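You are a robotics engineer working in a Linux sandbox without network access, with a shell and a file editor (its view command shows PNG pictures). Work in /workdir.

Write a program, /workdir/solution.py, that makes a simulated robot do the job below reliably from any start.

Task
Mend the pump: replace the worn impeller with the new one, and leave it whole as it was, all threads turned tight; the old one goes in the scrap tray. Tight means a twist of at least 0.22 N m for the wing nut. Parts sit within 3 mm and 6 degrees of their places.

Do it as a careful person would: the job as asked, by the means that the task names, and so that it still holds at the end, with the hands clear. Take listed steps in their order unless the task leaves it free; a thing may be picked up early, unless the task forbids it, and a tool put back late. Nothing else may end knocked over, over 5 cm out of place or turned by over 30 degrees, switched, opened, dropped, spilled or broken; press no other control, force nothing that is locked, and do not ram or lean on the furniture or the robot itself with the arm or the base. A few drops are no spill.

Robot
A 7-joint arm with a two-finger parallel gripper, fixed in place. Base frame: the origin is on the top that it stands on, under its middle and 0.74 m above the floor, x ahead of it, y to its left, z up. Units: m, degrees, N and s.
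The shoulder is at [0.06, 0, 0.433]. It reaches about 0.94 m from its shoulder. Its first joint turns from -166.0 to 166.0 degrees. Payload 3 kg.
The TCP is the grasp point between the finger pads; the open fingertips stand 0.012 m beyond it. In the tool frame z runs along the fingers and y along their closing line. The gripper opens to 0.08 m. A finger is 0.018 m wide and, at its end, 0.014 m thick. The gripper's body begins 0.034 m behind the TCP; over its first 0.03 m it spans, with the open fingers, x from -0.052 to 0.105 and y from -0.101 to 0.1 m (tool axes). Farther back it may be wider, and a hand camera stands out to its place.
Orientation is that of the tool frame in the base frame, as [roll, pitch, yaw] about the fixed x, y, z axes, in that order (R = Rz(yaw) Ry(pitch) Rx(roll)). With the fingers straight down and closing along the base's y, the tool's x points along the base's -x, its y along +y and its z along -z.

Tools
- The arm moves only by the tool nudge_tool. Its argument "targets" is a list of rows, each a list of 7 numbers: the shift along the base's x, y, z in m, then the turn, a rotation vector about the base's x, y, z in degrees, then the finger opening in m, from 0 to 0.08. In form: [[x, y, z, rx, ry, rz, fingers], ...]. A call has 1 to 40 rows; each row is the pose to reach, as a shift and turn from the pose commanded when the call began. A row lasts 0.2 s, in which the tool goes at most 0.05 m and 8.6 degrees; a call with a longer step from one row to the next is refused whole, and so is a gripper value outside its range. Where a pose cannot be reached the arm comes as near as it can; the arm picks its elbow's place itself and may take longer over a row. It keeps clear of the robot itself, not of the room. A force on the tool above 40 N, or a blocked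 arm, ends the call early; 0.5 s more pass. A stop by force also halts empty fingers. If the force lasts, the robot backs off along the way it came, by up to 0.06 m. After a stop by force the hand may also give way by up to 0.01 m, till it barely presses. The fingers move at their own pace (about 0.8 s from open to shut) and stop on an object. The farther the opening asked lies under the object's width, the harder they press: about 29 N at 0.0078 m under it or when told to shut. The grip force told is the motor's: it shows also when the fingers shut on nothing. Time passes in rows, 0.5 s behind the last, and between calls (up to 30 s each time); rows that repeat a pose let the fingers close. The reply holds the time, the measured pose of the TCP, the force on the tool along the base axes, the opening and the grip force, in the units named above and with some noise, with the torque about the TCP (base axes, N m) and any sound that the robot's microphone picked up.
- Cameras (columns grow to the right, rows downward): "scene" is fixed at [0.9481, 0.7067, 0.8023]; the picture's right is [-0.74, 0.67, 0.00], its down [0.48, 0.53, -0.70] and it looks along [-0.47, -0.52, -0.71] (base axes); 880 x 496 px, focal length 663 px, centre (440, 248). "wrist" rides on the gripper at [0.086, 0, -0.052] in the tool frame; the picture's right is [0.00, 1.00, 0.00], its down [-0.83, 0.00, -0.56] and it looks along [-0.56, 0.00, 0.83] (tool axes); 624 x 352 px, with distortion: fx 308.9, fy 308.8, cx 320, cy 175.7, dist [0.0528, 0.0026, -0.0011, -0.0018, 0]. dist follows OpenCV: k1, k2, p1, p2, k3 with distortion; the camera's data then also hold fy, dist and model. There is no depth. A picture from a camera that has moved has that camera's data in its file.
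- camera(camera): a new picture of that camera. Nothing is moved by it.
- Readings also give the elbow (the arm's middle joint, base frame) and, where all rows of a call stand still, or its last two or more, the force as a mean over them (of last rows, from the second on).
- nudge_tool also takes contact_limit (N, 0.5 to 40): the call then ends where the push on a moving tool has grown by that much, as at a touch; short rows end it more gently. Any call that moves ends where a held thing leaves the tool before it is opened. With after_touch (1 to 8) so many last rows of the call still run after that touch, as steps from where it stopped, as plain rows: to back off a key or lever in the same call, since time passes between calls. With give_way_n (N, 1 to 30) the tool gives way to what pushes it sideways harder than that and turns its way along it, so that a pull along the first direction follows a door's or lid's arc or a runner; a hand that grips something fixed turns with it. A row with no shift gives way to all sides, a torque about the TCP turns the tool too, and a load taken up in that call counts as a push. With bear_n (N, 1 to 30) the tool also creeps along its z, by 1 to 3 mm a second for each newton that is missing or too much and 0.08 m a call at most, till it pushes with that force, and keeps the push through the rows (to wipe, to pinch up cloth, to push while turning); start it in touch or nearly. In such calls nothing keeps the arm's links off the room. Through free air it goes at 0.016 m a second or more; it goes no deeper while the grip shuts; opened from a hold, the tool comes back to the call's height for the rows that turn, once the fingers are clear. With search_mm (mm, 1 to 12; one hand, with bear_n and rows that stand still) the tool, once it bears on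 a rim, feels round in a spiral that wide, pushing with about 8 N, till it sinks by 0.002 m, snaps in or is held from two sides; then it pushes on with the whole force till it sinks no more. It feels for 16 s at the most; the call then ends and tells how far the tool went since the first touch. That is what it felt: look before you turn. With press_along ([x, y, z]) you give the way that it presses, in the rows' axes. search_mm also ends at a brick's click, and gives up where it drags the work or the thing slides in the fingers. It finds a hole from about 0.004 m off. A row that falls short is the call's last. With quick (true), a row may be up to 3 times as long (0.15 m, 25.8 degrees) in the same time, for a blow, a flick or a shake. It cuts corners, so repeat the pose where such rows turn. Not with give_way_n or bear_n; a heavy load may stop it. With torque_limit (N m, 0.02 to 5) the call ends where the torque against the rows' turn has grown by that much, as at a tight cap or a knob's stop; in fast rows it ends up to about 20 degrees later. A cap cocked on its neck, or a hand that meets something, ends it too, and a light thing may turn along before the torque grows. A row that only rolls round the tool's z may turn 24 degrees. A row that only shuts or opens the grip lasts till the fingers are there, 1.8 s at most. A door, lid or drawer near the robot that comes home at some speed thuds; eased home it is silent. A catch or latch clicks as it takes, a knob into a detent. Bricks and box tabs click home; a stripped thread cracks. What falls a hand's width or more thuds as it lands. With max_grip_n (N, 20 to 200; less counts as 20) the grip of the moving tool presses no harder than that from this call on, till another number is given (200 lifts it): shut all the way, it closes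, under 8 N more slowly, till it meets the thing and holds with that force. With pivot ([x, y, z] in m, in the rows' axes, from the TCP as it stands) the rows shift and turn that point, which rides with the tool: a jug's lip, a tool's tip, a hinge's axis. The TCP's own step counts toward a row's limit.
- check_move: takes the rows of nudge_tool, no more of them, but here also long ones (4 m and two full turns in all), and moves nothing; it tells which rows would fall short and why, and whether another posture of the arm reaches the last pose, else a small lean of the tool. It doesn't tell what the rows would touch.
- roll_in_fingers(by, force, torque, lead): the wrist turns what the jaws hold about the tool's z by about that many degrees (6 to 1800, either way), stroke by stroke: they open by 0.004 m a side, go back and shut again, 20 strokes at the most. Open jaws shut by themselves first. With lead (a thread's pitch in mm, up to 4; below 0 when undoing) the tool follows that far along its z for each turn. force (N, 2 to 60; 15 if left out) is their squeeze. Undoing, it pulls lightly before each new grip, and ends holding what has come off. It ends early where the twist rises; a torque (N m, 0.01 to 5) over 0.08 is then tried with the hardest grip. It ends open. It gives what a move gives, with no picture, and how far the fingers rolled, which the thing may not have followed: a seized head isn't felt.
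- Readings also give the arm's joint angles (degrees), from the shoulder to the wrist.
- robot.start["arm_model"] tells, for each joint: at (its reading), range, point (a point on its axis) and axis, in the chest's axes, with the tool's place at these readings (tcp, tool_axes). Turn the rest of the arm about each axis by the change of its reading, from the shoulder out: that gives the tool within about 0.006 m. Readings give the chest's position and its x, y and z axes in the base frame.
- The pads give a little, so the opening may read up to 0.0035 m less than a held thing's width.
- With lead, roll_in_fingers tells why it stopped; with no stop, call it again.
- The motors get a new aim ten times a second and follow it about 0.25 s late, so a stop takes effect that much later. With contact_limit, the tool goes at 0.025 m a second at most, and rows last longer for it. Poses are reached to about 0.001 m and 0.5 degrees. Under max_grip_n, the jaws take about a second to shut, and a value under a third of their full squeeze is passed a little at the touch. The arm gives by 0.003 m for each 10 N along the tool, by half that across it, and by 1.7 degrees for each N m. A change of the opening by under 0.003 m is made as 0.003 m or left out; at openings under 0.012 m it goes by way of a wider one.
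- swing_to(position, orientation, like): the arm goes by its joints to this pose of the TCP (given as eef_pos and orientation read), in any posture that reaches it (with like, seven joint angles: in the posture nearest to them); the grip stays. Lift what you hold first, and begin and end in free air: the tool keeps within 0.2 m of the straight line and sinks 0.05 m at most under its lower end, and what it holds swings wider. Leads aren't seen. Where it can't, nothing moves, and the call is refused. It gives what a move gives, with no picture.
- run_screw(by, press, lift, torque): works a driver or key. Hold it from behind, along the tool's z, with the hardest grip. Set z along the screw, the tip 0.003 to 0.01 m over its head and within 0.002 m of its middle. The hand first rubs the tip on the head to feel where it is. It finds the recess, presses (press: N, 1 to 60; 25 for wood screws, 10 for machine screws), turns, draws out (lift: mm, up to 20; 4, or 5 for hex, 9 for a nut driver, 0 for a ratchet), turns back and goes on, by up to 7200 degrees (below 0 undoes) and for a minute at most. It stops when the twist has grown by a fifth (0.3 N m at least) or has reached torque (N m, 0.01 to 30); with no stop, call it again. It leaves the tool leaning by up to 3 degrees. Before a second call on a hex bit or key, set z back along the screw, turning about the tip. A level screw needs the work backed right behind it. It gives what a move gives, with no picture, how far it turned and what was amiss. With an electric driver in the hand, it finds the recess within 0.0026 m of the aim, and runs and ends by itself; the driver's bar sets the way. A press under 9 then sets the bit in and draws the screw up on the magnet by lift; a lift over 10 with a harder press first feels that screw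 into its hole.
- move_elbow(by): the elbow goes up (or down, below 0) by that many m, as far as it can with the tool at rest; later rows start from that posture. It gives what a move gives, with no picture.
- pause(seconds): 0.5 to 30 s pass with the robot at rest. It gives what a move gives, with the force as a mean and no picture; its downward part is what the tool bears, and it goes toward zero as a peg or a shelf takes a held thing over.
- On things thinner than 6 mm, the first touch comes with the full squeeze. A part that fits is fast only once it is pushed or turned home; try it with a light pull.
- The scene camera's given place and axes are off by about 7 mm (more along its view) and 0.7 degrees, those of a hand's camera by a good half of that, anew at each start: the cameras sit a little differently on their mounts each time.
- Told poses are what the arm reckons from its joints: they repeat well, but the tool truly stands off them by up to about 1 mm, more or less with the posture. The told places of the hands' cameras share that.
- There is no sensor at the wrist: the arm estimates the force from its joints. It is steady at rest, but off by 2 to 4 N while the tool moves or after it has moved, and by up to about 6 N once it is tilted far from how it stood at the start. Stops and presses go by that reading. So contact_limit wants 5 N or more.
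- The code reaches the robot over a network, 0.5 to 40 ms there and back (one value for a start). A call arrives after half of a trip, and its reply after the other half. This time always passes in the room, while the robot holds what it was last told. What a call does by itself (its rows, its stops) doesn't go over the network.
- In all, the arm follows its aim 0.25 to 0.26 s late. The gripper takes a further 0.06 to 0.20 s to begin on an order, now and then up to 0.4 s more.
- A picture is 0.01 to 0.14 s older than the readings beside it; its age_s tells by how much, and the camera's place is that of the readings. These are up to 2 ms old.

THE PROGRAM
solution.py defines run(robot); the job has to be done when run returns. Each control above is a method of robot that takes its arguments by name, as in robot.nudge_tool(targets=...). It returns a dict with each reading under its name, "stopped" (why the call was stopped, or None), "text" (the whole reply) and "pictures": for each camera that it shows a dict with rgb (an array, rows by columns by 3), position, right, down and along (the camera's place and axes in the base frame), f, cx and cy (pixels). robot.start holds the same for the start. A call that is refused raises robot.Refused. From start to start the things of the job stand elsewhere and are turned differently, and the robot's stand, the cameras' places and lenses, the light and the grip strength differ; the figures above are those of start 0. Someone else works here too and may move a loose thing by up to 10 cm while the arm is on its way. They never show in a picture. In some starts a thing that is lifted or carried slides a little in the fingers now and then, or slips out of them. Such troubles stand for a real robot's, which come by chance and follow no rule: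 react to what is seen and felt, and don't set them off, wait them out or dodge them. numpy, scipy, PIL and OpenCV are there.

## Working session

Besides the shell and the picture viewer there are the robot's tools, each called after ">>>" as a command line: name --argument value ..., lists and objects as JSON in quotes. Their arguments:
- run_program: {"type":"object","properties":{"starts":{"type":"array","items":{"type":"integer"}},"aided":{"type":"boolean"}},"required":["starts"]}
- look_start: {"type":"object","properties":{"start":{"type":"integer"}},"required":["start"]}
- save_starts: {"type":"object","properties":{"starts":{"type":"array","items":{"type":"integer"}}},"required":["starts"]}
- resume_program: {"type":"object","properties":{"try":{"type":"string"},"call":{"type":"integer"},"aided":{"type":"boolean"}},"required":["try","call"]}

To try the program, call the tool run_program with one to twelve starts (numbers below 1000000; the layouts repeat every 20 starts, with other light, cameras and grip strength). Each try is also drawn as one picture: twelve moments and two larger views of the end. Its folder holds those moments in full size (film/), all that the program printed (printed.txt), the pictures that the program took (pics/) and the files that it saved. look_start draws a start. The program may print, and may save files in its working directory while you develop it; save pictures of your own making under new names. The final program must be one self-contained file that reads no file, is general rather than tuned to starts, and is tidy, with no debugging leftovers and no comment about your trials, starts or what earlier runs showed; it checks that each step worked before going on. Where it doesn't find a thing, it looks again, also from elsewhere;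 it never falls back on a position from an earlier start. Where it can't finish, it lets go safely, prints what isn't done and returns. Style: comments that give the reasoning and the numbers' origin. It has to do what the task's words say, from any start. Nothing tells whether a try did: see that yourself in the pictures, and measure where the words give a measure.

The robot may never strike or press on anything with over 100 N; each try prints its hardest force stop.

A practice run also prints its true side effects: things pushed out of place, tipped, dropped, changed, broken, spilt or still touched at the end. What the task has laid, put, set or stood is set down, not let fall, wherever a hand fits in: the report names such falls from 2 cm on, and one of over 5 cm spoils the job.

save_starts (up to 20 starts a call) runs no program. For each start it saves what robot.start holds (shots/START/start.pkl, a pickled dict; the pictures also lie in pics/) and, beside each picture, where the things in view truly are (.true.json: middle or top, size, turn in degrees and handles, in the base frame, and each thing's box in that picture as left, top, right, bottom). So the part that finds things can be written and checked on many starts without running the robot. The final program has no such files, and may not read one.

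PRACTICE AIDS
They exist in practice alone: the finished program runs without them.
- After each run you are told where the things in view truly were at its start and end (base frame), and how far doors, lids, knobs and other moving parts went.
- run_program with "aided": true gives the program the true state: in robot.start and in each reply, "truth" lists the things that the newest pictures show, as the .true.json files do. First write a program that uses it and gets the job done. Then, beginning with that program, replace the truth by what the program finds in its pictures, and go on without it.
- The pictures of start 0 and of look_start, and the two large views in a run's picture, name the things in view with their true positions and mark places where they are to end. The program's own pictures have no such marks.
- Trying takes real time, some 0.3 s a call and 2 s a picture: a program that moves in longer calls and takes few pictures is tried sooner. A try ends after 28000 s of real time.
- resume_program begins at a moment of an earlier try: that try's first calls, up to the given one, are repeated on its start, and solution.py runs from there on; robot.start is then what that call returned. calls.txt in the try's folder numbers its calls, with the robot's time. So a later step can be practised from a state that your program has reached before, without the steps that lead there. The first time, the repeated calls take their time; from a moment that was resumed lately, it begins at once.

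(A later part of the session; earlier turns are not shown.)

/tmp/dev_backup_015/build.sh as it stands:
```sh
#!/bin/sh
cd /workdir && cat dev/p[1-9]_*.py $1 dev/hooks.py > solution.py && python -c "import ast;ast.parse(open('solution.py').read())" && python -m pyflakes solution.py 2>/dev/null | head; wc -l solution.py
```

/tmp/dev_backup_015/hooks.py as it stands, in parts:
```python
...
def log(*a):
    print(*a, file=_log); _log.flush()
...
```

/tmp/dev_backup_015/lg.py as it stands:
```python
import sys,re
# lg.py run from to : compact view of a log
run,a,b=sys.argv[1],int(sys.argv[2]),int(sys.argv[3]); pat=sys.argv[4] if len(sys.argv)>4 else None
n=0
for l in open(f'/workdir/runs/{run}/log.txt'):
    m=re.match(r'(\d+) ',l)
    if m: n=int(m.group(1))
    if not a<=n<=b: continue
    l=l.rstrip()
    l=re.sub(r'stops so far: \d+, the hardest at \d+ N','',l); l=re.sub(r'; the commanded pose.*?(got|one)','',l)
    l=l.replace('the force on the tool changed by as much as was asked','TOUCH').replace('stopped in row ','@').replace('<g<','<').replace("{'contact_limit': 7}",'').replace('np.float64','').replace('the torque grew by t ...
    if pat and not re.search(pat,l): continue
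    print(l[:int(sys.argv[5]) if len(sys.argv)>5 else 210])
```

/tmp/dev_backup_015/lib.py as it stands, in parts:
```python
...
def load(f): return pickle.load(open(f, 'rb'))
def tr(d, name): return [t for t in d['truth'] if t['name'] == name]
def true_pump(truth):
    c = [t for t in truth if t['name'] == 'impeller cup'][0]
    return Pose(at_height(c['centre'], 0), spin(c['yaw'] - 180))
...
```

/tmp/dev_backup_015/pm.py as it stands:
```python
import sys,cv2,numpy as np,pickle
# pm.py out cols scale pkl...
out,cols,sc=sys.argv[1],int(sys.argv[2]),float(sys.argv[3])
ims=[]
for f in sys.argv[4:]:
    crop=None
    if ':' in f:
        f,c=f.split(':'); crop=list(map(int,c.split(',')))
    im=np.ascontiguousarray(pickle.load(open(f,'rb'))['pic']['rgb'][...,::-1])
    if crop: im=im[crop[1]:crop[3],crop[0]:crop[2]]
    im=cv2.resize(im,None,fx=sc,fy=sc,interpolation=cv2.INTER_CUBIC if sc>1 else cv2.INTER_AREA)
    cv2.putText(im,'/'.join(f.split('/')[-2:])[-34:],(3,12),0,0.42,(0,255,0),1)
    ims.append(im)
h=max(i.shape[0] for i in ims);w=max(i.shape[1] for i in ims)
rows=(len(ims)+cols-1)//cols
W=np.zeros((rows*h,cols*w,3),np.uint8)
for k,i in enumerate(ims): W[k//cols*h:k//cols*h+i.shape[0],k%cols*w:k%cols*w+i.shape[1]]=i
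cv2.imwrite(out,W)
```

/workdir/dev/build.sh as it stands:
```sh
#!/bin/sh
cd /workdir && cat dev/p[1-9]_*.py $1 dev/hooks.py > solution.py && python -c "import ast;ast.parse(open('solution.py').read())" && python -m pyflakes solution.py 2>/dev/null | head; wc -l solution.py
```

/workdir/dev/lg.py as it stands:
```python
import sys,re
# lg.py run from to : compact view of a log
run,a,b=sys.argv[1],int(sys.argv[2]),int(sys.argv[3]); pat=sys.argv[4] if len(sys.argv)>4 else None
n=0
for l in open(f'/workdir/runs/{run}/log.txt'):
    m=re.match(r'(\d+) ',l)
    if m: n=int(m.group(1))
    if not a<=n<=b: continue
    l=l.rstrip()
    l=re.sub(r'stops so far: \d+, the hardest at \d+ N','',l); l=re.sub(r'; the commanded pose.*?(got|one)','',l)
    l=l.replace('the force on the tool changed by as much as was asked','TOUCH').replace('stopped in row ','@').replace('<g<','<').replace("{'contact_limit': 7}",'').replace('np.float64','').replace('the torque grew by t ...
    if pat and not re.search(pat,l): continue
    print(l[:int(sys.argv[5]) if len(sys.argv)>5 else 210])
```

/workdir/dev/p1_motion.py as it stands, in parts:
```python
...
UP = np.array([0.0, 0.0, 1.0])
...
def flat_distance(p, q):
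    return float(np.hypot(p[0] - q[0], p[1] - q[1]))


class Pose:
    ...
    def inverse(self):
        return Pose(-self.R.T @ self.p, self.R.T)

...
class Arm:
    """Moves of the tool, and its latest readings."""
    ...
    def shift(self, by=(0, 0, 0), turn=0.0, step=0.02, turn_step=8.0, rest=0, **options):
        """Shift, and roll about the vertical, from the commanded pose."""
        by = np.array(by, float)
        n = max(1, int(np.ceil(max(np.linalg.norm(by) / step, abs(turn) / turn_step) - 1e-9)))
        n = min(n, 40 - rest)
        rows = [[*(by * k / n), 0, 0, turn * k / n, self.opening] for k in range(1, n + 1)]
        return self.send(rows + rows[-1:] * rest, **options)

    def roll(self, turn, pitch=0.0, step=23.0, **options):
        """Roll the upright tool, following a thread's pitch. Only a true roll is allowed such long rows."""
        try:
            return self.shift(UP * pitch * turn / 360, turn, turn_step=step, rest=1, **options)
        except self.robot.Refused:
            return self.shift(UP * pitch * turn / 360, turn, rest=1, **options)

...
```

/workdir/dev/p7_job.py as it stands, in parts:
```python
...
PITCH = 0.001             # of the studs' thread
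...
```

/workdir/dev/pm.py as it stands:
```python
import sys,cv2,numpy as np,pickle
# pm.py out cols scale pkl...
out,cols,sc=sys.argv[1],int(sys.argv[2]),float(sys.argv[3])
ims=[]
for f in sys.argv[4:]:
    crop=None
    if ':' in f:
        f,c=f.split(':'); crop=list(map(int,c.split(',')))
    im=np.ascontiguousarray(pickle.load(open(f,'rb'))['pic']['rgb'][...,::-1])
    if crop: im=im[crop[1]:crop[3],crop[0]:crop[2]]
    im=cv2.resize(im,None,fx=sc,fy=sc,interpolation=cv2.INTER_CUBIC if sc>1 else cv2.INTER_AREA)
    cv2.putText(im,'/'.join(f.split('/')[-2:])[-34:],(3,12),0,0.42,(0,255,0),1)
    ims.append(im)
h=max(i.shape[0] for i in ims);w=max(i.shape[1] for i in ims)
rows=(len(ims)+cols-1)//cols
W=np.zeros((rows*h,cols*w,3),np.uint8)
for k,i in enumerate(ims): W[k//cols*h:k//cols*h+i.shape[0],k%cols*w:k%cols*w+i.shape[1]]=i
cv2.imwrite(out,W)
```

>>> run_program --starts '[0,1,2,3,4,5,6,7,8,9,10,11]' --aided true

```text
start 0: the program ran to its end; ended at 642 s after 435 calls; force stops 0; side effects: none; picture: runs/016_start0/film.png
truly, at the start (base frame, m): new impeller middle [0.493, 0.064, 0.01], turned -174.0 degrees; impeller cup middle [0.48, 0.17, 0.076], turned 180.0 degrees; clamp yoke middle [0.48, 0.156, 0.105], turned 180.0 degrees; wing nut middle [0.48, 0.114, 0.109], turned 180.0 degrees; wing nut middle [0.529, 0.198, 0.109], turned 180.0 degrees; wing nut middle [0.432, 0.198, 0.109], turned 180.0 degrees; pump scrap top [0.81, 0.15, 0.004], turned 180.0 degrees
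truly, at the end (base frame, m): new impeller middle [0.493, 0.064, 0.01], turned -174.0 degrees; impeller cup middle [0.48, 0.17, 0.076], turned -175.0 degrees; clamp yoke middle [0.489, 0.17, 0.104], turned -164.0 degrees; wing nut middle [0.404, 0.033, 0.008], turned -64.0 degrees; wing nut middle [0.574, 0.204, 0.025], turned 38.0 degrees; wing nut middle [0.432, 0.198, 0.115], turned 74.0 degrees; pump scrap top [0.81, 0.15, 0.004], turned 180.0 degrees; pump leaflet middle [0.409, -0.127, 0.133], turned -167.0 degrees; scrap tray middle [0.81, 0.15, 0.015], turned 180.0 degrees

start 1: the program ran to its end; ended at 715 s after 470 calls; force stops 1, the hardest at 53 N; side effects: impeller worn was dropped, not set down; picture: runs/016_start1/film.png
truly, at the start (base frame, m): new impeller middle [0.244, 0.119, 0.01], turned 36.0 degrees; impeller cup middle [0.48, 0.07, 0.076], turned 180.0 degrees; clamp yoke middle [0.48, 0.056, 0.105], turned 180.0 degrees; wing nut middle [0.48, 0.014, 0.109], turned -180.0 degrees; wing nut middle [0.528, 0.098, 0.109], turned -180.0 degrees; wing nut middle [0.432, 0.098, 0.109], turned -180.0 degrees; pump scrap top [0.81, 0.05, 0.004], turned 180.0 degrees; pump leaflet middle [0.611, -0.294, 0.133], turned 178.0 degrees; wire spool middle [0.418, -0.477, 0.323], turned -125.0 degrees
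truly, at the end (base frame, m): new impeller middle [0.244, 0.119, 0.01], turned 36.0 degrees; impeller cup middle [0.613, -0.026, 0.024], turned 7.0 degrees; clamp yoke middle [0.641, -0.019, 0.012], turned 130.0 degrees; wing nut middle [0.475, -0.103, 0.007], turned -10.0 degrees; wing nut middle [0.567, 0.09, 0.027], turned 124.0 degrees; wing nut middle [0.505, -0.027, 0.007], turned 44.0 degrees; worn impeller middle [0.611, -0.021, 0.036], turned 25.0 degrees; pump scrap top [0.81, 0.05, 0.004], turned 180.0 degrees; scrap tray middle [0.81, 0.05, 0.015], turned 180.0 degrees; pump leaflet middle [0.611, -0.294, 0.133], turned 178.0 degrees

start 2: the program ran to its end; ended at 670 s after 456 calls; force stops 0; side effects: impeller worn was dropped, not set down; picture: runs/016_start2/film.png
truly, at the start (base frame, m): new impeller middle [0.283, 0.202, 0.01], turned -150.0 degrees; impeller cup middle [0.48, 0.07, 0.076], turned 180.0 degrees; clamp yoke middle [0.48, 0.056, 0.105], turned 180.0 degrees; wing nut middle [0.48, 0.014, 0.109], turned 180.0 degrees; wing nut middle [0.529, 0.098, 0.109], turned 180.0 degrees; wing nut middle [0.432, 0.098, 0.109], turned 180.0 degrees; pump scrap top [0.81, 0.05, 0.004], turned 180.0 degrees
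truly, at the end (base frame, m): new impeller middle [0.283, 0.202, 0.01], turned -150.0 degrees; impeller cup middle [0.536, 0.098, 0.087], turned -114.0 degrees; clamp yoke middle [0.598, -0.056, 0.012], turned 57.0 degrees; wing nut middle [0.616, -0.031, 0.007], turned -117.0 degrees; wing nut middle [0.644, 0.135, 0.009], turned 107.0 degrees; wing nut middle [0.716, 0.068, 0.009], turned 65.0 degrees; worn impeller middle [0.637, -0.134, 0.01], turned -108.0 degrees; pump scrap top [0.811, 0.05, 0.004], turned 180.0 degrees; scrap tray middle [0.811, 0.05, 0.015], turned 180.0 degrees; pump leaflet middle [0.485, -0.239, 0.133], turned 173.0 degrees

start 3: the program ran to its end; ended at 651 s after 437 calls; force stops 0; side effects: none; picture: runs/016_start3/film.png
truly, at the start (base frame, m): new impeller middle [0.484, -0.076, 0.01], turned -50.0 degrees; impeller cup middle [0.43, 0.12, 0.076], turned 180.0 degrees; clamp yoke middle [0.43, 0.106, 0.105], turned 180.0 degrees; wing nut middle [0.43, 0.064, 0.109], turned -180.0 degrees; wing nut middle [0.478, 0.148, 0.109], turned -180.0 degrees; wing nut middle [0.382, 0.148, 0.109], turned -180.0 degrees; pump scrap top [0.76, 0.1, 0.004], turned 180.0 degrees; pump leaflet middle [0.471, -0.241, 0.133], turned 178.0 degrees; wire spool middle [0.368, -0.427, 0.323], turned -125.0 degrees; penetrating oil can middle [0.57, -0.44, 0.381], turned 0.0 degrees; lid middle [0.57, -0.44, 0.453], turned 0.0 degrees
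truly, at the end (base frame, m):

start 4: the program ran to its end; ended at 676 s after 445 calls; force stops 0; side effects: none; picture: runs/016_start4/film.png
truly, at the start (base frame, m): new impeller middle [0.319, 0.151, 0.01], turned 9.0 degrees; impeller cup middle [0.48, 0.12, 0.076], turned 180.0 degrees; clamp yoke middle [0.48, 0.106, 0.105], turned 180.0 degrees; wing nut middle [0.48, 0.064, 0.109], turned 180.0 degrees; wing nut middle [0.529, 0.148, 0.109], turned 180.0 degrees; wing nut middle [0.432, 0.148, 0.109], turned 180.0 degrees; pump scrap top [0.81, 0.1, 0.004], turned 180.0 degrees; pump leaflet middle [0.403, -0.16, 0.133], turned -176.0 degrees
truly, at the end (base frame, m): new impeller middle [0.319, 0.151, 0.01], turned 9.0 degrees; impeller cup middle [0.652, -0.061, 0.016], turned -177.0 degrees; clamp yoke middle [0.658, 0.273, 0.012], turned 149.0 degrees; wing nut middle [0.563, 0.046, 0.027], turned -59.0 degrees; wing nut middle [0.616, 0.123, 0.007], turned 155.0 degrees; worn impeller middle [0.483, 0.118, 0.091], turned -179.0 degrees; pump scrap top [0.81, 0.1, 0.004], turned 180.0 degrees; pump leaflet middle [0.403, -0.16, 0.133], turned -176.0 degrees; scrap tray middle [0.81, 0.1, 0.015], turned 180.0 degrees

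start 5: the program ran to its end; ended at 587 s after 402 calls; force stops 4, the hardest at 99 N; side effects: none; picture: runs/016_start5/film.png
truly, at the start (base frame, m): new impeller middle [0.277, 0.025, 0.01], turned 138.0 degrees; impeller cup middle [0.48, 0.07, 0.076], turned 180.0 degrees; clamp yoke middle [0.48, 0.056, 0.105], turned 180.0 degrees; wing nut middle [0.48, 0.014, 0.109], turned 180.0 degrees; wing nut middle [0.529, 0.098, 0.109], turned 180.0 degrees; wing nut middle [0.432, 0.098, 0.109], turned 180.0 degrees; pump scrap top [0.81, 0.05, 0.004], turned 180.0 degrees
truly, at the end (base frame, m): new impeller middle [0.277, 0.025, 0.01], turned 138.0 degrees; impeller cup middle [0.48, 0.07, 0.076], turned 180.0 degrees; clamp yoke middle [0.477, 0.053, 0.115], turned -177.0 degrees; wing nut middle [0.48, 0.014, 0.115], turned -77.0 degrees; wing nut middle [0.637, -0.052, 0.009], turned -48.0 degrees; wing nut middle [0.321, -0.073, 0.009], turned 126.0 degrees; pump scrap top [0.81, 0.05, 0.004], turned 180.0 degrees; pump leaflet middle [0.587, -0.254, 0.133], turned -173.0 degrees; scrap tray middle [0.81, 0.05, 0.015], turned 180.0 degrees

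start 6: the program ran to its end; ended at 671 s after 450 calls; force stops 0; side effects: pump nut on the floor; impeller worn was dropped, not set down; picture: runs/016_start6/film.png
truly, at the start (base frame, m): new impeller middle [0.34, 0.243, 0.01], turned 87.0 degrees; impeller cup middle [0.29, 0.389, 0.076], turned -135.0 degrees; clamp yoke middle [0.3, 0.379, 0.105], turned -135.0 degrees; wing nut middle [0.33, 0.349, 0.109], turned -135.0 degrees; wing nut middle [0.304, 0.443, 0.109], turned -135.0 degrees; wing nut middle [0.236, 0.374, 0.109], turned -135.0 degrees; pump scrap top [0.537, 0.608, 0.004], turned -135.0 degrees
truly, at the end (base frame, m): new impeller middle [0.339, 0.239, 0.01], turned 83.0 degrees; impeller cup middle [0.449, 0.421, 0.025], turned 54.0 degrees; clamp yoke middle [0.456, 0.568, 0.021], turned 151.0 degrees; wing nut middle [0.365, 0.292, 0.009], turned -39.0 degrees; wing nut middle [0.249, 0.48, 0.007], turned -114.0 degrees; worn impeller middle [0.47, 0.483, 0.015], turned 73.0 degrees; pump scrap top [0.538, 0.609, 0.004], turned -135.0 degrees; pump leaflet middle [0.534, 0.176, 0.133], turned -125.0 degrees; scrap tray middle [0.538, 0.609, 0.015], turned -135.0 degrees

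start 7: the program ran to its end; ended at 621 s after 416 calls; force stops 0; side effects: impeller worn was dropped, not set down; picture: runs/016_start7/film.png
truly, at the start (base frame, m): new impeller middle [0.182, 0.474, 0.01], turned -173.0 degrees; impeller cup middle [0.29, 0.389, 0.076], turned -135.0 degrees; clamp yoke middle [0.3, 0.379, 0.105], turned -135.0 degrees; wing nut middle [0.329, 0.349, 0.109], turned -135.0 degrees; wing nut middle [0.304, 0.443, 0.109], turned -135.0 degrees; wing nut middle [0.236, 0.374, 0.109], turned -135.0 degrees; pump scrap top [0.537, 0.608, 0.004], turned -135.0 degrees; pump leaflet middle [0.517, 0.187, 0.133], turned -132.0 degrees; wire spool middle [0.633, -0.042, 0.323], turned -80.0 degrees; penetrating oil can middle [0.785, 0.092, 0.381], turned 45.0 degrees; lid middle [0.785, 0.092, 0.453], turned 45.0 degrees
truly, at the end (base frame, m):

start 8: the program ran to its end; ended at 601 s after 419 calls; force stops 4, the hardest at 66 N; side effects: none; picture: runs/016_start8/film.png
truly, at the start (base frame, m): new impeller middle [0.267, 0.219, 0.01], turned 6.0 degrees; impeller cup middle [0.48, 0.17, 0.076], turned 180.0 degrees; clamp yoke middle [0.48, 0.156, 0.105], turned 180.0 degrees; wing nut middle [0.48, 0.114, 0.109], turned -180.0 degrees; wing nut middle [0.528, 0.198, 0.109], turned -180.0 degrees; wing nut middle [0.432, 0.198, 0.109], turned -180.0 degrees; pump scrap top [0.81, 0.15, 0.004], turned 180.0 degrees; pump leaflet middle [0.517, -0.121, 0.133], turned 165.0 degrees; wire spool middle [0.418, -0.377, 0.323], turned -125.0 degrees; penetrating oil can middle [0.62, -0.39, 0.381], turned 0.0 degrees; wire spool middle [0.34, -0.377, 0.323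], turned 139.0 degrees; wire spool middle [0.26, -0.377, 0.323], turned 117.0 degrees
truly, at the end (base frame, m): new impeller middle [0.267, 0.219, 0.01], turned 6.0 degrees; impeller cup middle [0.48, 0.17, 0.076], turned 180.0 degrees; clamp yoke middle [0.48, 0.152, 0.123], turned 179.0 degrees; wing nut middle [0.48, 0.11, 0.129], turned -31.0 degrees; wing nut middle [0.531, 0.028, 0.007], turned 136.0 degrees; wing nut middle [0.359, 0.326, 0.007], turned -165.0 degrees; pump scrap top [0.81, 0.15, 0.004], turned 180.0 degrees; pump leaflet middle [0.517, -0.121, 0.133], turned 165.0 degrees; scrap tray middle [0.81, 0.15, 0.015], turned 180.0 degrees

start 9: the program ran to its end; ended at 645 s after 423 calls; force stops 0; side effects: none; picture: runs/016_start9/film.png
truly, at the start (base frame, m): new impeller middle [0.348, 0.395, 0.01], turned 94.0 degrees; impeller cup middle [0.219, 0.46, 0.076], turned -135.0 degrees; clamp yoke middle [0.229, 0.45, 0.105], turned -135.0 degrees; wing nut middle [0.259, 0.42, 0.109], turned -135.0 degrees; wing nut middle [0.234, 0.514, 0.109], turned -135.0 degrees; wing nut middle [0.165, 0.445, 0.109], turned -135.0 degrees; pump scrap top [0.467, 0.679, 0.004], turned -135.0 degrees
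truly, at the end (base frame, m):

start 10: the program ran to its end; ended at 613 s after 407 calls; force stops 1, the hardest at 53 N; side effects: none; picture: runs/016_start10/film.png
truly, at the start (base frame, m): new impeller middle [0.447, 0.304, 0.01], turned 4.0 degrees; impeller cup middle [0.48, 0.17, 0.076], turned 180.0 degrees; clamp yoke middle [0.48, 0.156, 0.105], turned 180.0 degrees; wing nut middle [0.48, 0.114, 0.109], turned 180.0 degrees; wing nut middle [0.529, 0.198, 0.109], turned 180.0 degrees; wing nut middle [0.432, 0.198, 0.109], turned 180.0 degrees; pump scrap top [0.81, 0.15, 0.004], turned 180.0 degrees
truly, at the end (base frame, m):

start 11: the program ran to its end; ended at 747 s after 488 calls; force stops 0; side effects: impeller worn was dropped, not set down; picture: runs/016_start11/film.png
truly, at the start (base frame, m): new impeller middle [0.194, 0.269, 0.01], turned -36.0 degrees; impeller cup middle [0.48, 0.17, 0.076], turned 180.0 degrees; clamp yoke middle [0.48, 0.156, 0.105], turned 180.0 degrees; wing nut middle [0.48, 0.114, 0.109], turned 180.0 degrees; wing nut middle [0.529, 0.198, 0.109], turned 180.0 degrees; wing nut middle [0.432, 0.198, 0.109], turned 180.0 degrees; pump scrap top [0.81, 0.15, 0.004], turned 180.0 degrees
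truly, at the end (base frame, m): new impeller middle [0.194, 0.269, 0.01], turned -36.0 degrees; impeller cup middle [0.653, 0.035, 0.028], turned 91.0 degrees; clamp yoke middle [0.726, 0.03, 0.012], turned -85.0 degrees; wing nut middle [0.416, 0.326, 0.009], turned 106.0 degrees; wing nut middle [0.424, 0.266, 0.009], turned -173.0 degrees; wing nut middle [0.385, 0.267, 0.009], turned 171.0 degrees; worn impeller middle [0.829, 0.124, 0.014], turned 98.0 degrees; pump scrap top [0.812, 0.15, 0.004], turned -179.0 degrees; scrap tray middle [0.812, 0.15, 0.015], turned -179.0 degrees; pump leaflet middle [0.536, -0.077, 0.133], turned 176.0 degrees
```

```bash
cd /workdir/dev; cat > drops.py <<'E'
exec(open('/workdir/dev/lib.py').read())
import re
def drops(run):
    """list of (tag, part name, place, [pkl dicts], true thing)"""
    out=[]; cur=None; known=[]; P=None
    for l in open(f'/workdir/runs/{run}/log.txt'):
        m=re.match(r'\s+>> DROP (\w+) (.*?) (\[.*?\])',l)
        if m: cur=dict(tag=m.group(1),name=m.group(2),place=np.array(eval(m.group(3)))/1000,ds=[],run=run)
        m=re.match(r'(\d+) PIC',l)
        if m:
            d=load(f'/workdir/runs/{run}/c{int(m.group(1)):04d}.pkl'); d['n']=int(m.group(1))
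            if P is None and tr(d,'impeller cup'): P=true_pump(d['truth'])
            if cur is not None: cur['ds'].append(d)
        if '>> END' in l:
            nm={'nut':'wing nut','yoke':'clamp yoke','cup':'impeller cup','impeller':'worn impeller'}[cur['name'].split()[-1]]
            c=[t for d in cur['ds'] for t in tr(d,nm)]
            if nm=='wing nut':
                c=[t for t in c if not any(np.linalg.norm(np.array(t['centre'])-k)<0.002 for k in known) and abs(t['centre'][2]-0.109)>0.001]
            cur['true']=min(c,key=lambda t:flat_distance(t['centre'],cur['place'])) if c else None
            if c and nm=='wing nut' and cur['tag']=='path' or c and nm=='wing nut' and cur['true']['centre'][2]<0.1: known.append(np.array(cur['true']['centre']))
            cur['P']=P; out.append(cur); cur=None
    return out
if __name__=='__main__':
    A=[d for s in range(12) for d in drops(f'016_start{s}')]
    for d in sorted(A,key=lambda d:(d['name'].split()[-1],d['tag'])):
        t=d['true']; B=d['P'].inverse()
        print(d['run'][9:],d['ds'][0]['n'] if d['ds'] else None,len(d['ds']),d['tag'],d['name'].split()[-1],np.round(B(d['place'])*1000).astype(int),'->',None if t is None else (np.round(B(t['centre'])*1000).astype(int).tolist(),'tilt',t['tilt']))
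    print(A[0]['true'])
E
python drops.py; grep -h 'TROUBLE' ../runs/016*/log.txt | sort | uniq -c; python lg.py 016_start5 0 900 'passed its|DROP' 220
```

```text
1 428 3 path cup [ 87  27 160] -> ([133, -96, 24], 'tilt', 162)
2 416 3 path cup [ 87  32 160] -> ([48, 22, 92], 'tilt', 46)
3 401 3 path cup [143  59 160] -> None
4 411 3 path cup [111 -39 160] -> ([172, -181, 16], 'tilt', 0)
6 410 3 path cup [ 66   8 160] -> ([135, -90, 25], 'tilt', 159)
7 378 3 path cup [133  21 160] -> ([265, -60, 16], 'tilt', 180)
9 391 2 path cup [-127   78  160] -> None
10 371 3 path cup [ 58 -10 160] -> None
11 435 3 path cup [114 -20 160] -> ([173, -135, 28], 'tilt', 90)
1 410 2 seat cup [  0   0 121] -> ([0, 0, 76], 'tilt', 0)
2 399 2 seat cup [  0   0 114] -> ([0, 0, 76], 'tilt', 0)
4 394 2 seat cup [  0   0 118] -> ([0, 0, 76], 'tilt', 0)
6 393 2 seat cup [  1   1 128] -> ([0, 0, 76], 'tilt', 0)
7 361 2 seat cup [ -1   1 116] -> ([-1, -1, 76], 'tilt', 0)
9 374 2 seat cup [  0   0 124] -> ([-1, -1, 76], 'tilt', 0)
1 462 3 path impeller [100   0 160] -> ([131, -91, 36], 'tilt', 87)
2 447 3 path impeller [ 96  -1 160] -> ([157, -204, 10], 'tilt', 0)
6 441 3 path impeller [ 66   1 160] -> ([194, -61, 15], 'tilt', 167)
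7 408 3 path impeller [ 94   5 160] -> None
11 483 2 path impeller [333 -23 160] -> ([349, -46, 14], 'tilt', 0)
3 432 2 seat impeller [-1 -1 93] -> None
4 440 2 seat impeller [  1  -1 123] -> ([3, -2, 91], 'tilt', 19)
9 418 2 seat impeller [  0   0 104] -> None
10 402 2 seat impeller [  1   0 122] -> None
11 465 2 seat impeller [ -1   0 105] -> ([-1, 0, 91], 'tilt', 8)
0 124 3 path nut [106  61 160] -> ([94, 34, 25], 'tilt', 122)
1 156 3 path nut [111  18 160] -> ([87, 20, 27], 'tilt', 0)
1 366 3 path nut [118 -31 160] -> ([66, -51, 25], 'tilt', 122)
2 124 3 path nut [109  23 160] -> ([164, 65, 9], 'tilt', 0)
2 224 3 path nut [107  24 160] -> ([236, -2, 9], 'tilt', 0)
3 134 2 path nut [109  21 160] -> ([87, 24, 27], 'tilt', 0)
3 230 2 path nut [106  22 160] -> ([202, -67, 9], 'tilt', 0)
4 152 3 path nut [176 -51 160] -> ([136, 3, 7], 'tilt', 122)
4 252 3 path nut [115 -28 160] -> ([151, -144, 7], 'tilt', 122)
4 352 3 path nut [120 -84 160] -> ([83, -74, 27], 'tilt', 0)
5 123 3 path nut [108  58 160] -> ([49, 28, 115], 'tilt', 0)
6 243 2 path nut [ 13  48 160] -> ([48, 28, 115], 'tilt', 0)
7 124 3 path nut [107  57 160] -> ([174, 143, 8], 'tilt', 90)
7 224 2 path nut [ 11  48 160] -> ([117, 134, 7], 'tilt', 122)
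7 320 3 path nut [ 78  -6 160] -> ([16, -110, 7], 'tilt', 122)
9 134 3 path nut [109  28 160] -> ([90, 43, 27], 'tilt', 0)
9 234 3 path nut [105  33 160] -> ([87, 37, 27], 'tilt', 0)
9 334 3 path nut [ 57 -35 160] -> ([0, -57, 115], 'tilt', 0)
10 123 3 path nut [101   7 160] -> ([75, 166, 9], 'tilt', 180)
10 330 3 path nut [ 91 -34 160] -> ([66, -41, 27], 'tilt', 0)
11 166 2 path nut [-67  99 160] -> ([-56, 96, 9], 'tilt', 0)
11 262 2 path nut [-97 100 160] -> ([-95, 97, 9], 'tilt', 0)
11 358 2 path nut [-44  33 160] -> ([-38, 25, 110], 'tilt', 0)
0 224 2 seat nut [-48  28 159] -> ([-48, 28, 115], 'tilt', 0)
0 340 2 seat nut [  0 -56 160] -> ([0, -56, 115], 'tilt', 0)
1 135 2 seat nut [ 49  27 133] -> ([48, 28, 115], 'tilt', 0)
1 257 2 seat nut [-49  28 146] -> ([-48, 28, 115], 'tilt', 0)
2 324 2 seat nut [  0 -56 146] -> ([0, -56, 115], 'tilt', 0)
3 326 2 seat nut [  0 -56 153] -> ([0, -56, 115], 'tilt', 0)
4 124 2 seat nut [ 49  28 157] -> ([49, 28, 115], 'tilt', 0)
5 223 2 seat nut [-49  28 133] -> ([-48, 28, 115], 'tilt', 0)
5 330 2 seat nut [  0 -57 160] -> ([0, -56, 115], 'tilt', 0)
6 123 3 seat nut [ 48  28 150] -> ([48, 28, 115], 'tilt', 0)
6 339 2 seat nut [  0 -55 153] -> ([0, -57, 115], 'tilt', 0)
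8 123 3 seat nut [ 49  28 150] -> ([48, 28, 115], 'tilt', 0)
8 243 2 seat nut [-49  28 148] -> ([-48, 28, 115], 'tilt', 0)
8 350 2 seat nut [  0 -56 143] -> ([0, -56, 115], 'tilt', 0)
10 223 2 seat nut [-48  28 133] -> ([-48, 28, 115], 'tilt', 0)
11 134 3 seat nut [ 48  28 156] -> ([49, 28, 115], 'tilt', 0)
1 388 3 path yoke [112 -58 160] -> ([117, -77, 28], 'tilt', 13)
2 378 3 path yoke [107 -60 160] -> ([116, -126, 12], 'tilt', 0)
3 380 3 path yoke [146 -80 160] -> ([129, -82, 20], 'tilt', 16)
4 373 3 path yoke [112  44 160] -> ([178, 153, 12], 'tilt', 180)
6 376 2 path yoke [ 57 -21 160] -> ([-1, -15, 105], 'tilt', 0)
7 341 3 path yoke [ 83 -33 160] -> ([89, -96, 25], 'tilt', 16)
8 395 2 path yoke [ 56 -25 160] -> ([7, -18, 124], 'tilt', 0)
9 355 3 path yoke [111 -49 160] -> ([133, -25, 24], 'tilt', 14)
10 351 3 path yoke [131  50 160] -> ([97, 44, 41], 'tilt', 27)
11 400 3 path yoke [ 56  23 160] -> ([15, -13, 108], 'tilt', 18)
0 377 2 seat yoke [  0   0 126] -> ([-1, -15, 105], 'tilt', 0)
2 361 2 seat yoke [  0   0 151] -> ([1, -15, 105], 'tilt', 0)
3 363 2 seat yoke [  0   0 129] -> ([0, -13, 105], 'tilt', 0)
5 359 2 seat yoke [ -2  -5 133] -> ([-1, -14, 105], 'tilt', 0)
8 378 2 seat yoke [  0   0 135] -> ([0, -14, 105], 'tilt', 0)
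11 375 2 seat yoke [ -1   0 127] -> ([0, -14, 105], 'tilt', 0)
{'name': 'wing nut', 'centre': [0.574, 0.204, 0.025], 'size': [0.034, 0.016, 0.018], 'yaw': 38.0, 'tilt': 122, 'foot_top_z': [0.013, 0.036]}
      4    >> TROUBLE the arm did not get to its place
      1    >> TROUBLE the fingers do not get hold of the worn impeller
      2    >> TROUBLE the first wing nut is not between the fingers
      2    >> TROUBLE the hand was stopped on its way up
      7    >> TROUBLE the part slipped out of the fingers
      1    >> TROUBLE the second wing nut is not between the fingers
      4    >> TROUBLE the third wing nut is not between the fingers
   >> DROP path first wing nut [588.0, 128.0, 160.0] pumpframe [108.0, 58.0, 160.0]
   >> DROP seat second wing nut [431.0, 98.0, 133.0] pumpframe [-49.0, 28.0, 133.0]
233 341s roll<unscrew<lift_off [442.8, 108.6, 123.7] y42.8 l-2 F [5, 5, -1] T 0.0 w0.0 j [151, -43, 8, 5]   @5: the force on the tool passed its limit at 46 N (the readings are from after the stop)
   >> DROP seat third wing nut [480.0, 13.0, 160.0] pumpframe [0.0, -57.0, 160.0]
340 501s roll<unscrew<lift_off [493.4, 22.6, 123.7] y34.4 l-1 F [4, 3, 0] T -0.14 w0.0 j [144, -46, 13, 3]   @5: the force on the tool passed its limit at 57 N (the readings are from after the stop)
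   >> DROP seat yoke [478.0, 65.0, 133.0] pumpframe [-2.0, -5.0, 133.0]
384 566s travel<go<reach_for<lift_off [479.3, 69.6, 128.0] y89.8 l0 F [0, -1, 3] T 0.13 w74.7 j [146, -40, 15, -50]   @3: the force on the tool passed its limit at 60 N (the readings are from after the stop)
399 584s travel<go<reach_for<lift_off [479.8, 69.5, 130.7] y56.0 l-0 F [1, 0, 4] T 0.03 w53.6 j [148, -21, 11, -30]   @3: the force on the tool passed its limit at 99 N (the readings are from after the stop)
```

```bash
cd /workdir/dev; python lg.py 016_start5 213 240 '' 200; echo; grep -B7 'is not between' ../runs/016_start0/log.txt | cut -c1-190
```

```text
213 306s roll<unscrew<lift_off [431.5, 97.6, 120.5] y149.9 l-0 F [-1, 0, 0] T 0.08 w14.3 j [151, -53, 11, -95]
214 307s lifts<unscrew<lift_off [431.6, 97.8, 123.5] y149.8 l-0 F [0, 0, -1] T 0.0 w14.3 j [151, -52, 12, -96]
215 308s lifts<unscrew<lift_off [431.5, 97.8, 120.6] y149.8 l-0 F [2, 0, 0] T 0.15 w14.3 j [151, -53, 11, -95]
216 309s over_seat [431.3, 97.8, 133.1] y149.8 l-0 F [1, 2, 0] T -0.09 w14.3 j [153, -49, 12, -98]
217 310s jaws<over_seat [431.4, 97.8, 133.0] y149.8 l-0 F [2, 2, 0] T -0.1 w18.2 j [153, -49, 12, -98]
218 312s over_seat [431.4, 97.8, 133.0] y149.8 l-0 F [1, 2, 0] T -0.11 w18.2 j [153, -49, 12, -98]
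219 313s jaws<views<over_seat [431.3, 97.8, 133.0] y149.8 l-0 F [1, 2, 0] T -0.1 w79.6 j [153, -49, 12, -98]
220 314s rise<views<over_seat [431.2, 97.6, 199.8] y149.8 l-0 F [1, 1, -1] T -0.09 w79.6 j [158, -13, 19, -125]
   >> DROP seat second wing nut [431.0, 98.0, 133.0] pumpframe [-49.0, 28.0, 133.0]
221 320s travel<go<views<over_seat [433.3, 98.5, 195.5] y14.5 l20 F [0, 2, 0] T -0.04 w79.6 j [144, -9, 46, 7]
222 320s travel<go<views<over_seat [433.3, 98.2, 194.1] y14.5 l20 F [0, 1, 0] T -0.07 w79.6 j [144, -10, 45, 7]
223 PIC views<over_seat wing nut(432, 98, 115) y-55.0 t0
224 325s travel<go<views<over_seat [430.4, 100.4, 194.9] y105.0 l20 F [1, 0, 0] T -0.16 w79.6 j [154, -50, 31, -42]
225 326s travel<go<views<over_seat [430.4, 100.5, 194.8] y105.0 l20 F [1, 0, 0] T -0.15 w79.6 j [154, -50, 31, -42] {'by': 0.2} out of reach, approached as far as the arm can: row 1
226 327s travel<go<views<over_seat [430.4, 100.5, 194.9] y105.0 l20 F [1, 0, 0] T -0.16 w79.6 j [154, -50, 31, -42]
227 PIC views<over_seat
   >> END
228 328s jaws<reach_for<lift_off [430.4, 100.5, 194.9] y105.0 l20 F [1, 0, 0] T -0.17 w41.6 j [154, -50, 31, -42]
229 333s travel<go<reach_for<lift_off [431.2, 97.9, 159.7] y-32.6 l-0 F [2, 2, 0] T 0.0 w41.6 j [157, -12, 11, 56]
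230 334s travel<go<reach_for<lift_off [431.5, 97.9, 155.1] y-32.4 l0 F [0, 0, 0] T 0.1 w41.6 j [157, -13, 10, 56]
231 337s feel_to<reach_for<lift_off [431.7, 97.7, 120.2] y-32.4 l0 F [1, 0, 0] T 0.21 w41.6 j [155, -18, 4, 60] 
232 339s jaws<close_on<reach_for<lift_off [431.5, 97.5, 120.2] y-32.5 l0 F [1, -1, 0] T 0.21 w14.3 j [155, -18, 4, 60]
   >> close_on ('second wing nut', True, '[431.3, 97.8, 106.0] y-55.0', [0.3, 0.0, 14.2])
233 341s roll<unscrew<lift_off [442.8, 108.6, 123.7] y42.8 l-2 F [5, 5, -1] T 0.0 w0.0 j [151, -43, 8, 5]   @5: the force on the tool passed its limit at 46 N (the readings are from after the stop)
234 342s lifts<unscrew<lift_off [442.9, 108.7, 125.4] y42.5 l-1 F [4, 4, -2] T 0.05 w0.0 j [151, -42, 9, 5]  
235 343s lifts<unscrew<lift_off [443.3, 108.2, 123.5] y42.4 l-1 F [3, 3, 0] T 0.14 w0.0 j [151, -43, 8, 5]  
236 347s draw_off<unscrew<lift_off [442.2, 107.5, 157.8] y42.2 l-1 F [0, 0, 0] T -0.04 w0.0 j [154, -32, 13, -3] {'contact_limit': 30} 
   >> SLIPPED
   >> TROUBLE the part slipped out of the fingers
237 348s jaws [442.1, 107.6, 157.6] y42.2 l-1 F [1, 0, 0] T -0.04 w80.0 j [154, -32, 13, -3]  
238 349s rise [442.1, 107.9, 198.9] y42.2 l-1 F [1, 0, 1] T -0.08 w80.0 j [157, -12, 17, -17]  
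239 350s jaws<reach_for<lift_off [442.2, 107.6, 198.8] y42.2 l-1 F [1, 0, 1] T -0.06 w42.1 j [157, -12, 17, -17]  
240 352s travel<go<reach_for<lift_off [479.3, 12.8, 159.1] y21.9 l0 F [2, 2, -1] T 0.09 w42.1 j [150, -24, 16, -2]  

   >> close_on ('second wing nut', False, '[431.6, 197.7, 106.0] y-38.3', [0.3, 0.0, 13.8])
242 359s jaws<regrip<unscrew<lift_off [431.9, 197.7, 119.7] y-15.8 l0 F [1, -3, -1] T 0.14 w42.6 j [149, -8, 8, 50] 
243 360s regrip<unscrew<lift_off [430.9, 197.1, 143.5] y-15.8 l0 F [1, 0, -1] T 0.04 w42.6 j [150, -7, 12, 49] 
244 361s roll<regrip<unscrew<lift_off [431.8, 197.8, 144.2] y-15.8 l0 F [1, 0, -2] T 0.04 w42.6 j [150, -7, 12, 49] 
245 363s regrip<unscrew<lift_off [431.9, 197.8, 119.9] y-15.8 l0 F [-1, 0, -1] T -0.03 w42.6 j [149, -8, 8, 50] 
246 364s jaws<close_on<regrip<unscrew [431.9, 197.8, 119.9] y-15.9 l0 F [0, 0, -1] T 0.09 w32.3 j [149, -8, 8, 50] 
   >> close_on ('second wing nut', False, '[431.6, 197.7, 106.0] y-38.3', [0.2, 0.0, 13.9])
   >> TROUBLE the second wing nut is not between the fingers
--
   >> close_on ('third wing nut', False, '[480.2, 113.8, 106.0] y-51.9', [-0.2, 0.0, 13.7])
358 533s jaws<regrip<unscrew<lift_off [479.9, 113.7, 119.6] y-29.4 l0 F [0, -1, 0] T 0.14 w42.6 j [146, -18, 10, 58] 
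359 534s regrip<unscrew<lift_off [480.4, 113.4, 143.9] y-29.4 l0 F [0, -1, -1] T 0.08 w42.6 j [147, -15, 14, 56] 
360 535s roll<regrip<unscrew<lift_off [480.4, 113.5, 143.6] y-29.4 l0 F [0, -1, -1] T 0.09 w42.6 j [147, -15, 14, 56] 
361 537s regrip<unscrew<lift_off [480.0, 113.7, 119.8] y-29.4 l0 F [1, -2, 1] T 0.07 w42.6 j [146, -17, 10, 57] 
362 538s jaws<close_on<regrip<unscrew [480.0, 113.7, 119.9] y-29.4 l0 F [1, -2, 1] T 0.06 w32.7 j [146, -17, 10, 57] 
   >> close_on ('third wing nut', False, '[480.2, 113.8, 106.0] y-51.9', [-0.1, 0.0, 13.9])
   >> TROUBLE the third wing nut is not between the fingers
```

```bash
cd /workdir/dev; python lg.py 016_start0 228 241 '' 200; echo; for s in 1 2 4 6 8 10 11; do grep -A14 -m1 'DROP seat .* wing' ../runs/016_start$s/log.txt | grep -v 'views\|PIC' | cut -c1-150 | tail -1;  grep -A22 -m1 'DROP seat .* wing' ../runs/016_start$s/log.txt | grep  'unscrew\|close_on (' | cut -c1-150 | head -5; echo; done
```

```text
228 PIC views<over_seat
   >> END
229 336s jaws<reach_for<lift_off [430.7, 200.0, 194.2] y118.0 l20 F [2, -1, -1] T 0.0 w41.9 j [147, -48, 33, -44]
230 342s travel<go<reach_for<lift_off [431.5, 198.0, 160.0] y-16.6 l-0 F [2, -3, -1] T 0.13 w41.9 j [151, -5, 14, 49]
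231 342s travel<go<reach_for<lift_off [431.6, 198.0, 154.8] y-16.5 l-0 F [1, -2, -1] T 0.03 w41.9 j [151, -6, 13, 49]
232 346s feel_to<reach_for<lift_off [431.8, 197.9, 120.5] y-16.5 l-0 F [2, -2, 0] T 0.12 w41.9 j [149, -7, 8, 50] 
233 347s jaws<close_on<reach_for<lift_off [431.7, 197.5, 120.5] y-16.5 l-0 F [2, -3, 0] T 0.11 w14.2 j [149, -7, 8, 50]
   >> close_on ('second wing nut', True, '[431.6, 197.7, 106.0] y-39.0', [0.3, 0.0, 14.5])
234 349s roll<unscrew<lift_off [423.5, 204.5, 123.0] y164.1 l-0 F [-18, 13, 7] T -0.03 w22.4 j [145, -56, 18, -93]
235 350s lifts<unscrew<lift_off [423.4, 204.4, 123.1] y164.1 l-0 F [-16, 14, -2] T -0.06 w22.4 j [145, -55, 18, -94]
236 351s lifts<unscrew<lift_off [423.5, 204.6, 122.9] y164.0 l-0 F [-20, 11, 8] T -0.08 w22.4 j [145, -56, 18, -94]
237 353s jaws<regrip<unscrew<lift_off [422.8, 204.9, 123.4] y164.5 l-0 F [1, -3, -1] T 0.06 w42.2 j [145, -56, 19, -94]
238 354s regrip<unscrew<lift_off [431.3, 197.6, 124.7] y163.0 l-0 F [1, 0, -1] T 0.02 w42.2 j [145, -55, 19, -95]
239 356s roll<regrip<unscrew<lift_off [432.0, 197.7, 123.9] y-16.0 l0 F [-1, -2, -1] T 0.19 w42.2 j [149, -8, 9, 50]
240 357s regrip<unscrew<lift_off [431.9, 197.7, 119.8] y-15.8 l0 F [1, -3, -1] T 0.15 w42.2 j [149, -8, 8, 50]
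241 358s jaws<close_on<regrip<unscrew [431.9, 197.7, 119.8] y-15.8 l0 F [1, -3, 0] T 0.15 w32.7 j [149, -8, 8, 50]
   >> close_on ('second wing nut', False, '[431.6, 197.7, 106.0] y-38.3', [0.3, 0.0, 13.8])

144 210s jaws<close_on<reach_for<lift_off [528.8, 98.0, 120.1] y-33.6 l0 F [1, -1, 1] T -0.04 w14.1 j [135, 46, 22, 11] 
   >> close_on ('first wing nut', True, '[528.7, 97.7, 106.0] y-56.0', [-0.1, 0.0, 14.1])
145 213s roll<unscrew<lift_off [526.4, 99.3, 120.6] y147.4 l0 F [-6, 3, 1] T 0.04 w14.1 j [137, 30, 17, -157] 
146 214s lifts<unscrew<lift_off [526.5, 99.3, 122.5] y147.3 l-0 F [-5, 4, -2] T 0.08 w14.1 j [137, 31, 18, -158] 
147 214s lifts<unscrew<lift_off [526.9, 99.1, 120.6] y147.2 l0 F [-5, 3, 1] T -0.06 w14.1 j [137, 33, 18, -159] 
148 219s draw_off<unscrew<lift_off [528.6, 97.5, 155.2] y146.8 l0 F [0, 0, -1] T 0.08 w14.1 j [137, 41, 25, -164] {'contact_limit': 30}

   >> close_on ('third wing nut', True, '[480.2, 13.8, 106.0] y-66.0', [-0.0, 0.0, 13.8])
   >> close_on ('third wing nut', True, '[480.2, 13.8, 106.0] y-66.0', [-0.0, 0.0, 13.8])
334 487s roll<unscrew<lift_off [476.0, 23.5, 122.8] y137.6 l-0 F [-10, 22, 8] T -0.04 w22.1 j [145, -59, 20, -91] 
335 488s lifts<unscrew<lift_off [476.0, 23.4, 123.0] y137.7 l-1 F [-10, 23, -1] T -0.07 w22.1 j [145, -58, 20, -92] 
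336 489s lifts<unscrew<lift_off [476.0, 23.5, 122.8] y137.8 l-1 F [-12, 23, 8] T -0.1 w22.1 j [145, -58, 20, -92] 
337 491s jaws<regrip<unscrew<lift_off [475.3, 24.1, 123.6] y138.3 l-0 F [2, 1, -1] T -0.13 w42.0 j [145, -58, 20, -92] 

   >> close_on ('first wing nut', True, '[528.9, 147.6, 106.0] y-50.0', [0.1, 0.0, 14.0])
   >> close_on ('first wing nut', True, '[528.9, 147.6, 106.0] y-50.0', [0.1, 0.0, 14.0])
134 191s roll<unscrew<lift_off [523.1, 155.1, 123.4] y153.1 l-0 F [-16, 15, 11] T -0.06 w21.8 j [133, -52, 27, -98] 
135 192s lifts<unscrew<lift_off [523.0, 155.0, 123.5] y153.4 l-0 F [-15, 14, 3] T -0.02 w21.8 j [133, -52, 27, -98] 
136 193s lifts<unscrew<lift_off [523.0, 155.1, 123.4] y153.4 l-0 F [-17, 14, 11] T -0.04 w21.8 j [133, -52, 27, -98] 
137 194s jaws<regrip<unscrew<lift_off [522.5, 155.1, 123.9] y153.9 l0 F [1, 1, 0] T -0.01 w41.6 j [133, -52, 27, -98] 

133 192s travel<go<reach_for<lift_off [304.6, 443.0, 159.5] y17.6 l0 F [0, -2, -1] T 0.04 w41.7 j [135, 11, 22, 35] 
   >> close_on ('first wing nut', True, '[304.5, 443.3, 106.0] y-5.0', [-0.2, 0.0, 14.3])
137 199s roll<unscrew<lift_off [294.5, 440.4, 122.0] y-163.1 l-1 F [-26, -12, 10] T -0.03 w12.6 j [132, -34, 22, -110] 
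138 200s lifts<unscrew<lift_off [294.5, 440.4, 122.0] y-163.2 l-1 F [-24, -10, 4] T -0.01 w12.6 j [132, -33, 22, -110] 
139 201s lifts<unscrew<lift_off [294.4, 440.4, 122.0] y-163.2 l-1 F [-25, -12, 10] T -0.05 w12.6 j [132, -34, 22, -110] 
140 203s jaws<regrip<unscrew<lift_off [291.7, 439.4, 122.2] y-162.5 l-1 F [-2, 1, 1] T 0.03 w41.7 j [133, -33, 22, -111] 

133 187s travel<go<reach_for<lift_off [528.3, 198.0, 159.9] y-22.5 l0 F [1, -1, 0] T 0.17 w41.6 j [134, 3, 22, 42] 
   >> close_on ('first wing nut', True, '[528.5, 198.0, 106.0] y-45.0', [0.2, 0.0, 14.3])
137 195s roll<unscrew<lift_off [522.4, 205.5, 123.3] y158.5 l-0 F [-16, 15, 10] T 0.07 w22.1 j [131, -42, 24, -104] 
138 196s lifts<unscrew<lift_off [522.3, 205.4, 123.4] y158.6 l-0 F [-12, 14, 2] T 0.1 w22.1 j [131, -42, 24, -104] 
139 197s lifts<unscrew<lift_off [522.3, 205.5, 123.3] y158.5 l-0 F [-14, 14, 9] T 0.08 w22.1 j [131, -42, 24, -104] 
140 198s jaws<regrip<unscrew<lift_off [521.9, 205.6, 123.6] y158.8 l-0 F [1, 0, -1] T 0.16 w42.0 j [131, -42, 24, -104] 

   >> close_on ('second wing nut', True, '[432.6, 198.0, 106.0] y-40.0', [-0.0, 0.0, 13.7])
   >> close_on ('second wing nut', True, '[432.6, 198.0, 106.0] y-40.0', [-0.0, 0.0, 13.7])
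233 345s roll<unscrew<lift_off [439.8, 212.6, 123.1] y68.5 l-1 F [2, 7, 2] T 0.17 w0.0 j [145, -37, 11, -11]  stops so far: 1, the hardest at 53 N sto
234 346s lifts<unscrew<lift_off [439.1, 213.1, 125.3] y67.8 l-1 F [0, 2, -1] T 0.07 w0.0 j [145, -36, 12, -11]  stops so far: 1, the hardest at 53 N
235 347s lifts<unscrew<lift_off [439.1, 213.0, 122.9] y67.8 l-1 F [2, 3, 0] T 0.19 w0.0 j [145, -36, 11, -11]  stops so far: 1, the hardest at 53 N
236 351s draw_off<unscrew<lift_off [439.1, 212.8, 157.7] y67.8 l-1 F [0, 1, -1] T 0.13 w0.0 j [148, -29, 15, -17] {'contact_limit': 30} stops so far: 

144 211s travel<go<reach_for<lift_off [527.5, 198.0, 159.7] y-21.6 l0 F [0, -1, 1] T 0.03 w42.1 j [134, 10, 22, 36] 
   >> close_on ('first wing nut', True, '[527.8, 197.8, 106.0] y-44.0', [-0.1, 0.0, 14.3])
148 219s roll<unscrew<lift_off [525.9, 199.1, 121.4] y158.0 l0 F [-4, 3, 5] T -0.05 w14.0 j [131, -35, 22, -109] 
149 220s lifts<unscrew<lift_off [525.9, 199.0, 122.6] y158.0 l-0 F [-2, 4, 0] T -0.01 w14.0 j [131, -35, 22, -109] 
150 221s lifts<unscrew<lift_off [526.0, 199.2, 121.5] y158.2 l-0 F [-4, 3, 5] T 0.03 w14.0 j [131, -35, 22, -109] 
151 223s jaws<regrip<unscrew<lift_off [525.8, 199.1, 121.4] y158.3 l-0 F [1, -1, 1] T 0.02 w42.1 j [131, -35, 22, -109] 
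```

```bash
cd /workdir/dev; sed -n '228,236p' ../runs/016_start0/calls.txt | cut -c1-200; cat > x_t.py <<'E'


def run(robot):
    arm = Arm(robot); arm.opening = 0.0
    for k in range(12):
        arm.roll(15, PITCH)
        if k % 2 == 0: robot.camera(camera='wrist')
E
./build.sh dev/x_t.py
```

```text
228 335.3 s camera
229 336.5 s nudge_tool
230 341.5 s nudge_tool
231 342.4 s nudge_tool
232 345.6 s nudge_tool
233 346.7 s nudge_tool
234 349.1 s nudge_tool
235 350.0 s nudge_tool
236 350.9 s nudge_tool
1492 solution.py
```

>>> resume_program --try "016_start0" --call 233 --aided true

```text
start 0: the program ran to its end; ended at 358 s after 18 calls; force stops 0; side effects: pump nut is still touched; picture: runs/017_start0/film.png
truly, at the start (base frame, m): new impeller middle [0.493, 0.064, 0.01], turned -174.0 degrees; impeller cup middle [0.48, 0.17, 0.076], turned 180.0 degrees; clamp yoke middle [0.48, 0.156, 0.105], turned 180.0 degrees; wing nut middle [0.48, 0.114, 0.109], turned 180.0 degrees; wing nut middle [0.529, 0.198, 0.109], turned 180.0 degrees; wing nut middle [0.432, 0.198, 0.109], turned 180.0 degrees; pump scrap top [0.81, 0.15, 0.004], turned 180.0 degrees
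truly, at the end (base frame, m): new impeller middle [0.493, 0.064, 0.01], turned -174.0 degrees; impeller cup middle [0.48, 0.17, 0.076], turned 180.0 degrees; clamp yoke middle [0.48, 0.156, 0.105], turned 180.0 degrees; wing nut middle [0.48, 0.114, 0.109], turned 180.0 degrees; wing nut middle [0.574, 0.204, 0.025], turned 38.0 degrees; wing nut middle [0.432, 0.198, 0.116], turned 144.0 degrees; pump scrap top [0.81, 0.15, 0.004], turned 180.0 degrees; pump leaflet middle [0.409, -0.127, 0.133], turned -167.0 degrees; scrap tray middle [0.81, 0.15, 0.015], turned 180.0 degrees
```

```bash
cd /workdir/dev; python lg.py 017_start0 0 240 '' 200; python pm.py /tmp/m1.png 3 2 $(for f in ../runs/017_start0/c*.pkl; do echo $f:200,200,440,352; done)
```

```text
1 348s roll [431.6, 197.7, 120.4] y-3.3 l-0 F [1, -2, 2] T -0.88 w16.2 j [149, -12, 8, 40]
2 PIC wrist  new impeller(493, 64, 10) y-174.0 t0 impeller cup(480, 170, 76) y180.0 t0 clamp yoke(480, 156, 105) y180.0 t0 wing nut(480, 114, 109) y180.0 t0 wing nut(574, 204, 25) y38.0 t122 wing nut(
3 349s roll [432.3, 197.0, 120.5] y10.2 l-0 F [1, -2, 0] T -1.6 w24.4 j [149, -17, 8, 30]
4 350s roll [438.2, 198.1, 121.3] y27.2 l-0 F [18, -3, -2] T -0.54 w25.4 j [147, -22, 9, 16]
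5 PIC wrist
6 351s roll [433.4, 199.7, 121.7] y44.1 l0 F [6, 3, 2] T 0.16 w13.9 j [148, -27, 10, 4]
7 352s roll [432.7, 200.1, 121.9] y59.0 l-0 F [5, 4, 0] T 0.06 w13.9 j [147, -32, 10, -6]
8 PIC wrist  wing nut(431, 197, 116) y39.0 t0
9 352s roll [431.9, 200.6, 121.7] y73.9 l-0 F [3, 3, 2] T 0.13 w13.9 j [147, -38, 12, -17]
10 354s roll [431.3, 200.3, 121.7] y88.8 l-0 F [3, 4, 0] T 0.02 w13.9 j [146, -41, 12, -29]
11 PIC wrist  wing nut(432, 197, 116) y69.0 t0
12 354s roll [430.7, 200.4, 121.6] y104.0 l-0 F [1, 3, 3] T 0.02 w13.9 j [146, -45, 13, -42]
13 355s roll [430.2, 200.2, 121.6] y119.1 l-0 F [-3, 3, 2] T 0.02 w13.9 j [146, -48, 15, -55]
14 PIC wrist  wing nut(432, 197, 115) y99.0 t0
15 356s roll [429.4, 199.7, 121.6] y134.2 l-0 F [-4, 1, 4] T -0.07 w13.9 j [145, -51, 16, -68]
16 357s roll [429.1, 199.2, 121.9] y148.9 l-0 F [-5, 0, 2] T 0.03 w13.9 j [145, -53, 17, -81]
17 PIC wrist  wing nut(432, 198, 115) y129.0 t0
18 358s roll [428.9, 198.6, 121.7] y164.1 l-0 F [-5, -2, 4] T 0.03 w13.9 j [145, -55, 18, -95]
```

```bash
cd /workdir/dev; cat > x_t.py <<'E'


def run(robot):
    arm = Arm(robot); arm.opening = 0.0
    for k in range(4):
        arm.shift(UP * 0.002, rest=1)
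    robot.camera(camera='wrist')
    arm.shift(-UP * 0.008, rest=1)
    for k in range(4):
        arm.roll(-15, PITCH)
    robot.camera(camera='wrist')
    for k in range(12):
        arm.roll(15, PITCH)
    for k in range(3):
        arm.shift(UP * 0.002, rest=1)
    robot.camera(camera='wrist')
E
./build.sh dev/x_t.py
```

```text
1501 solution.py
```

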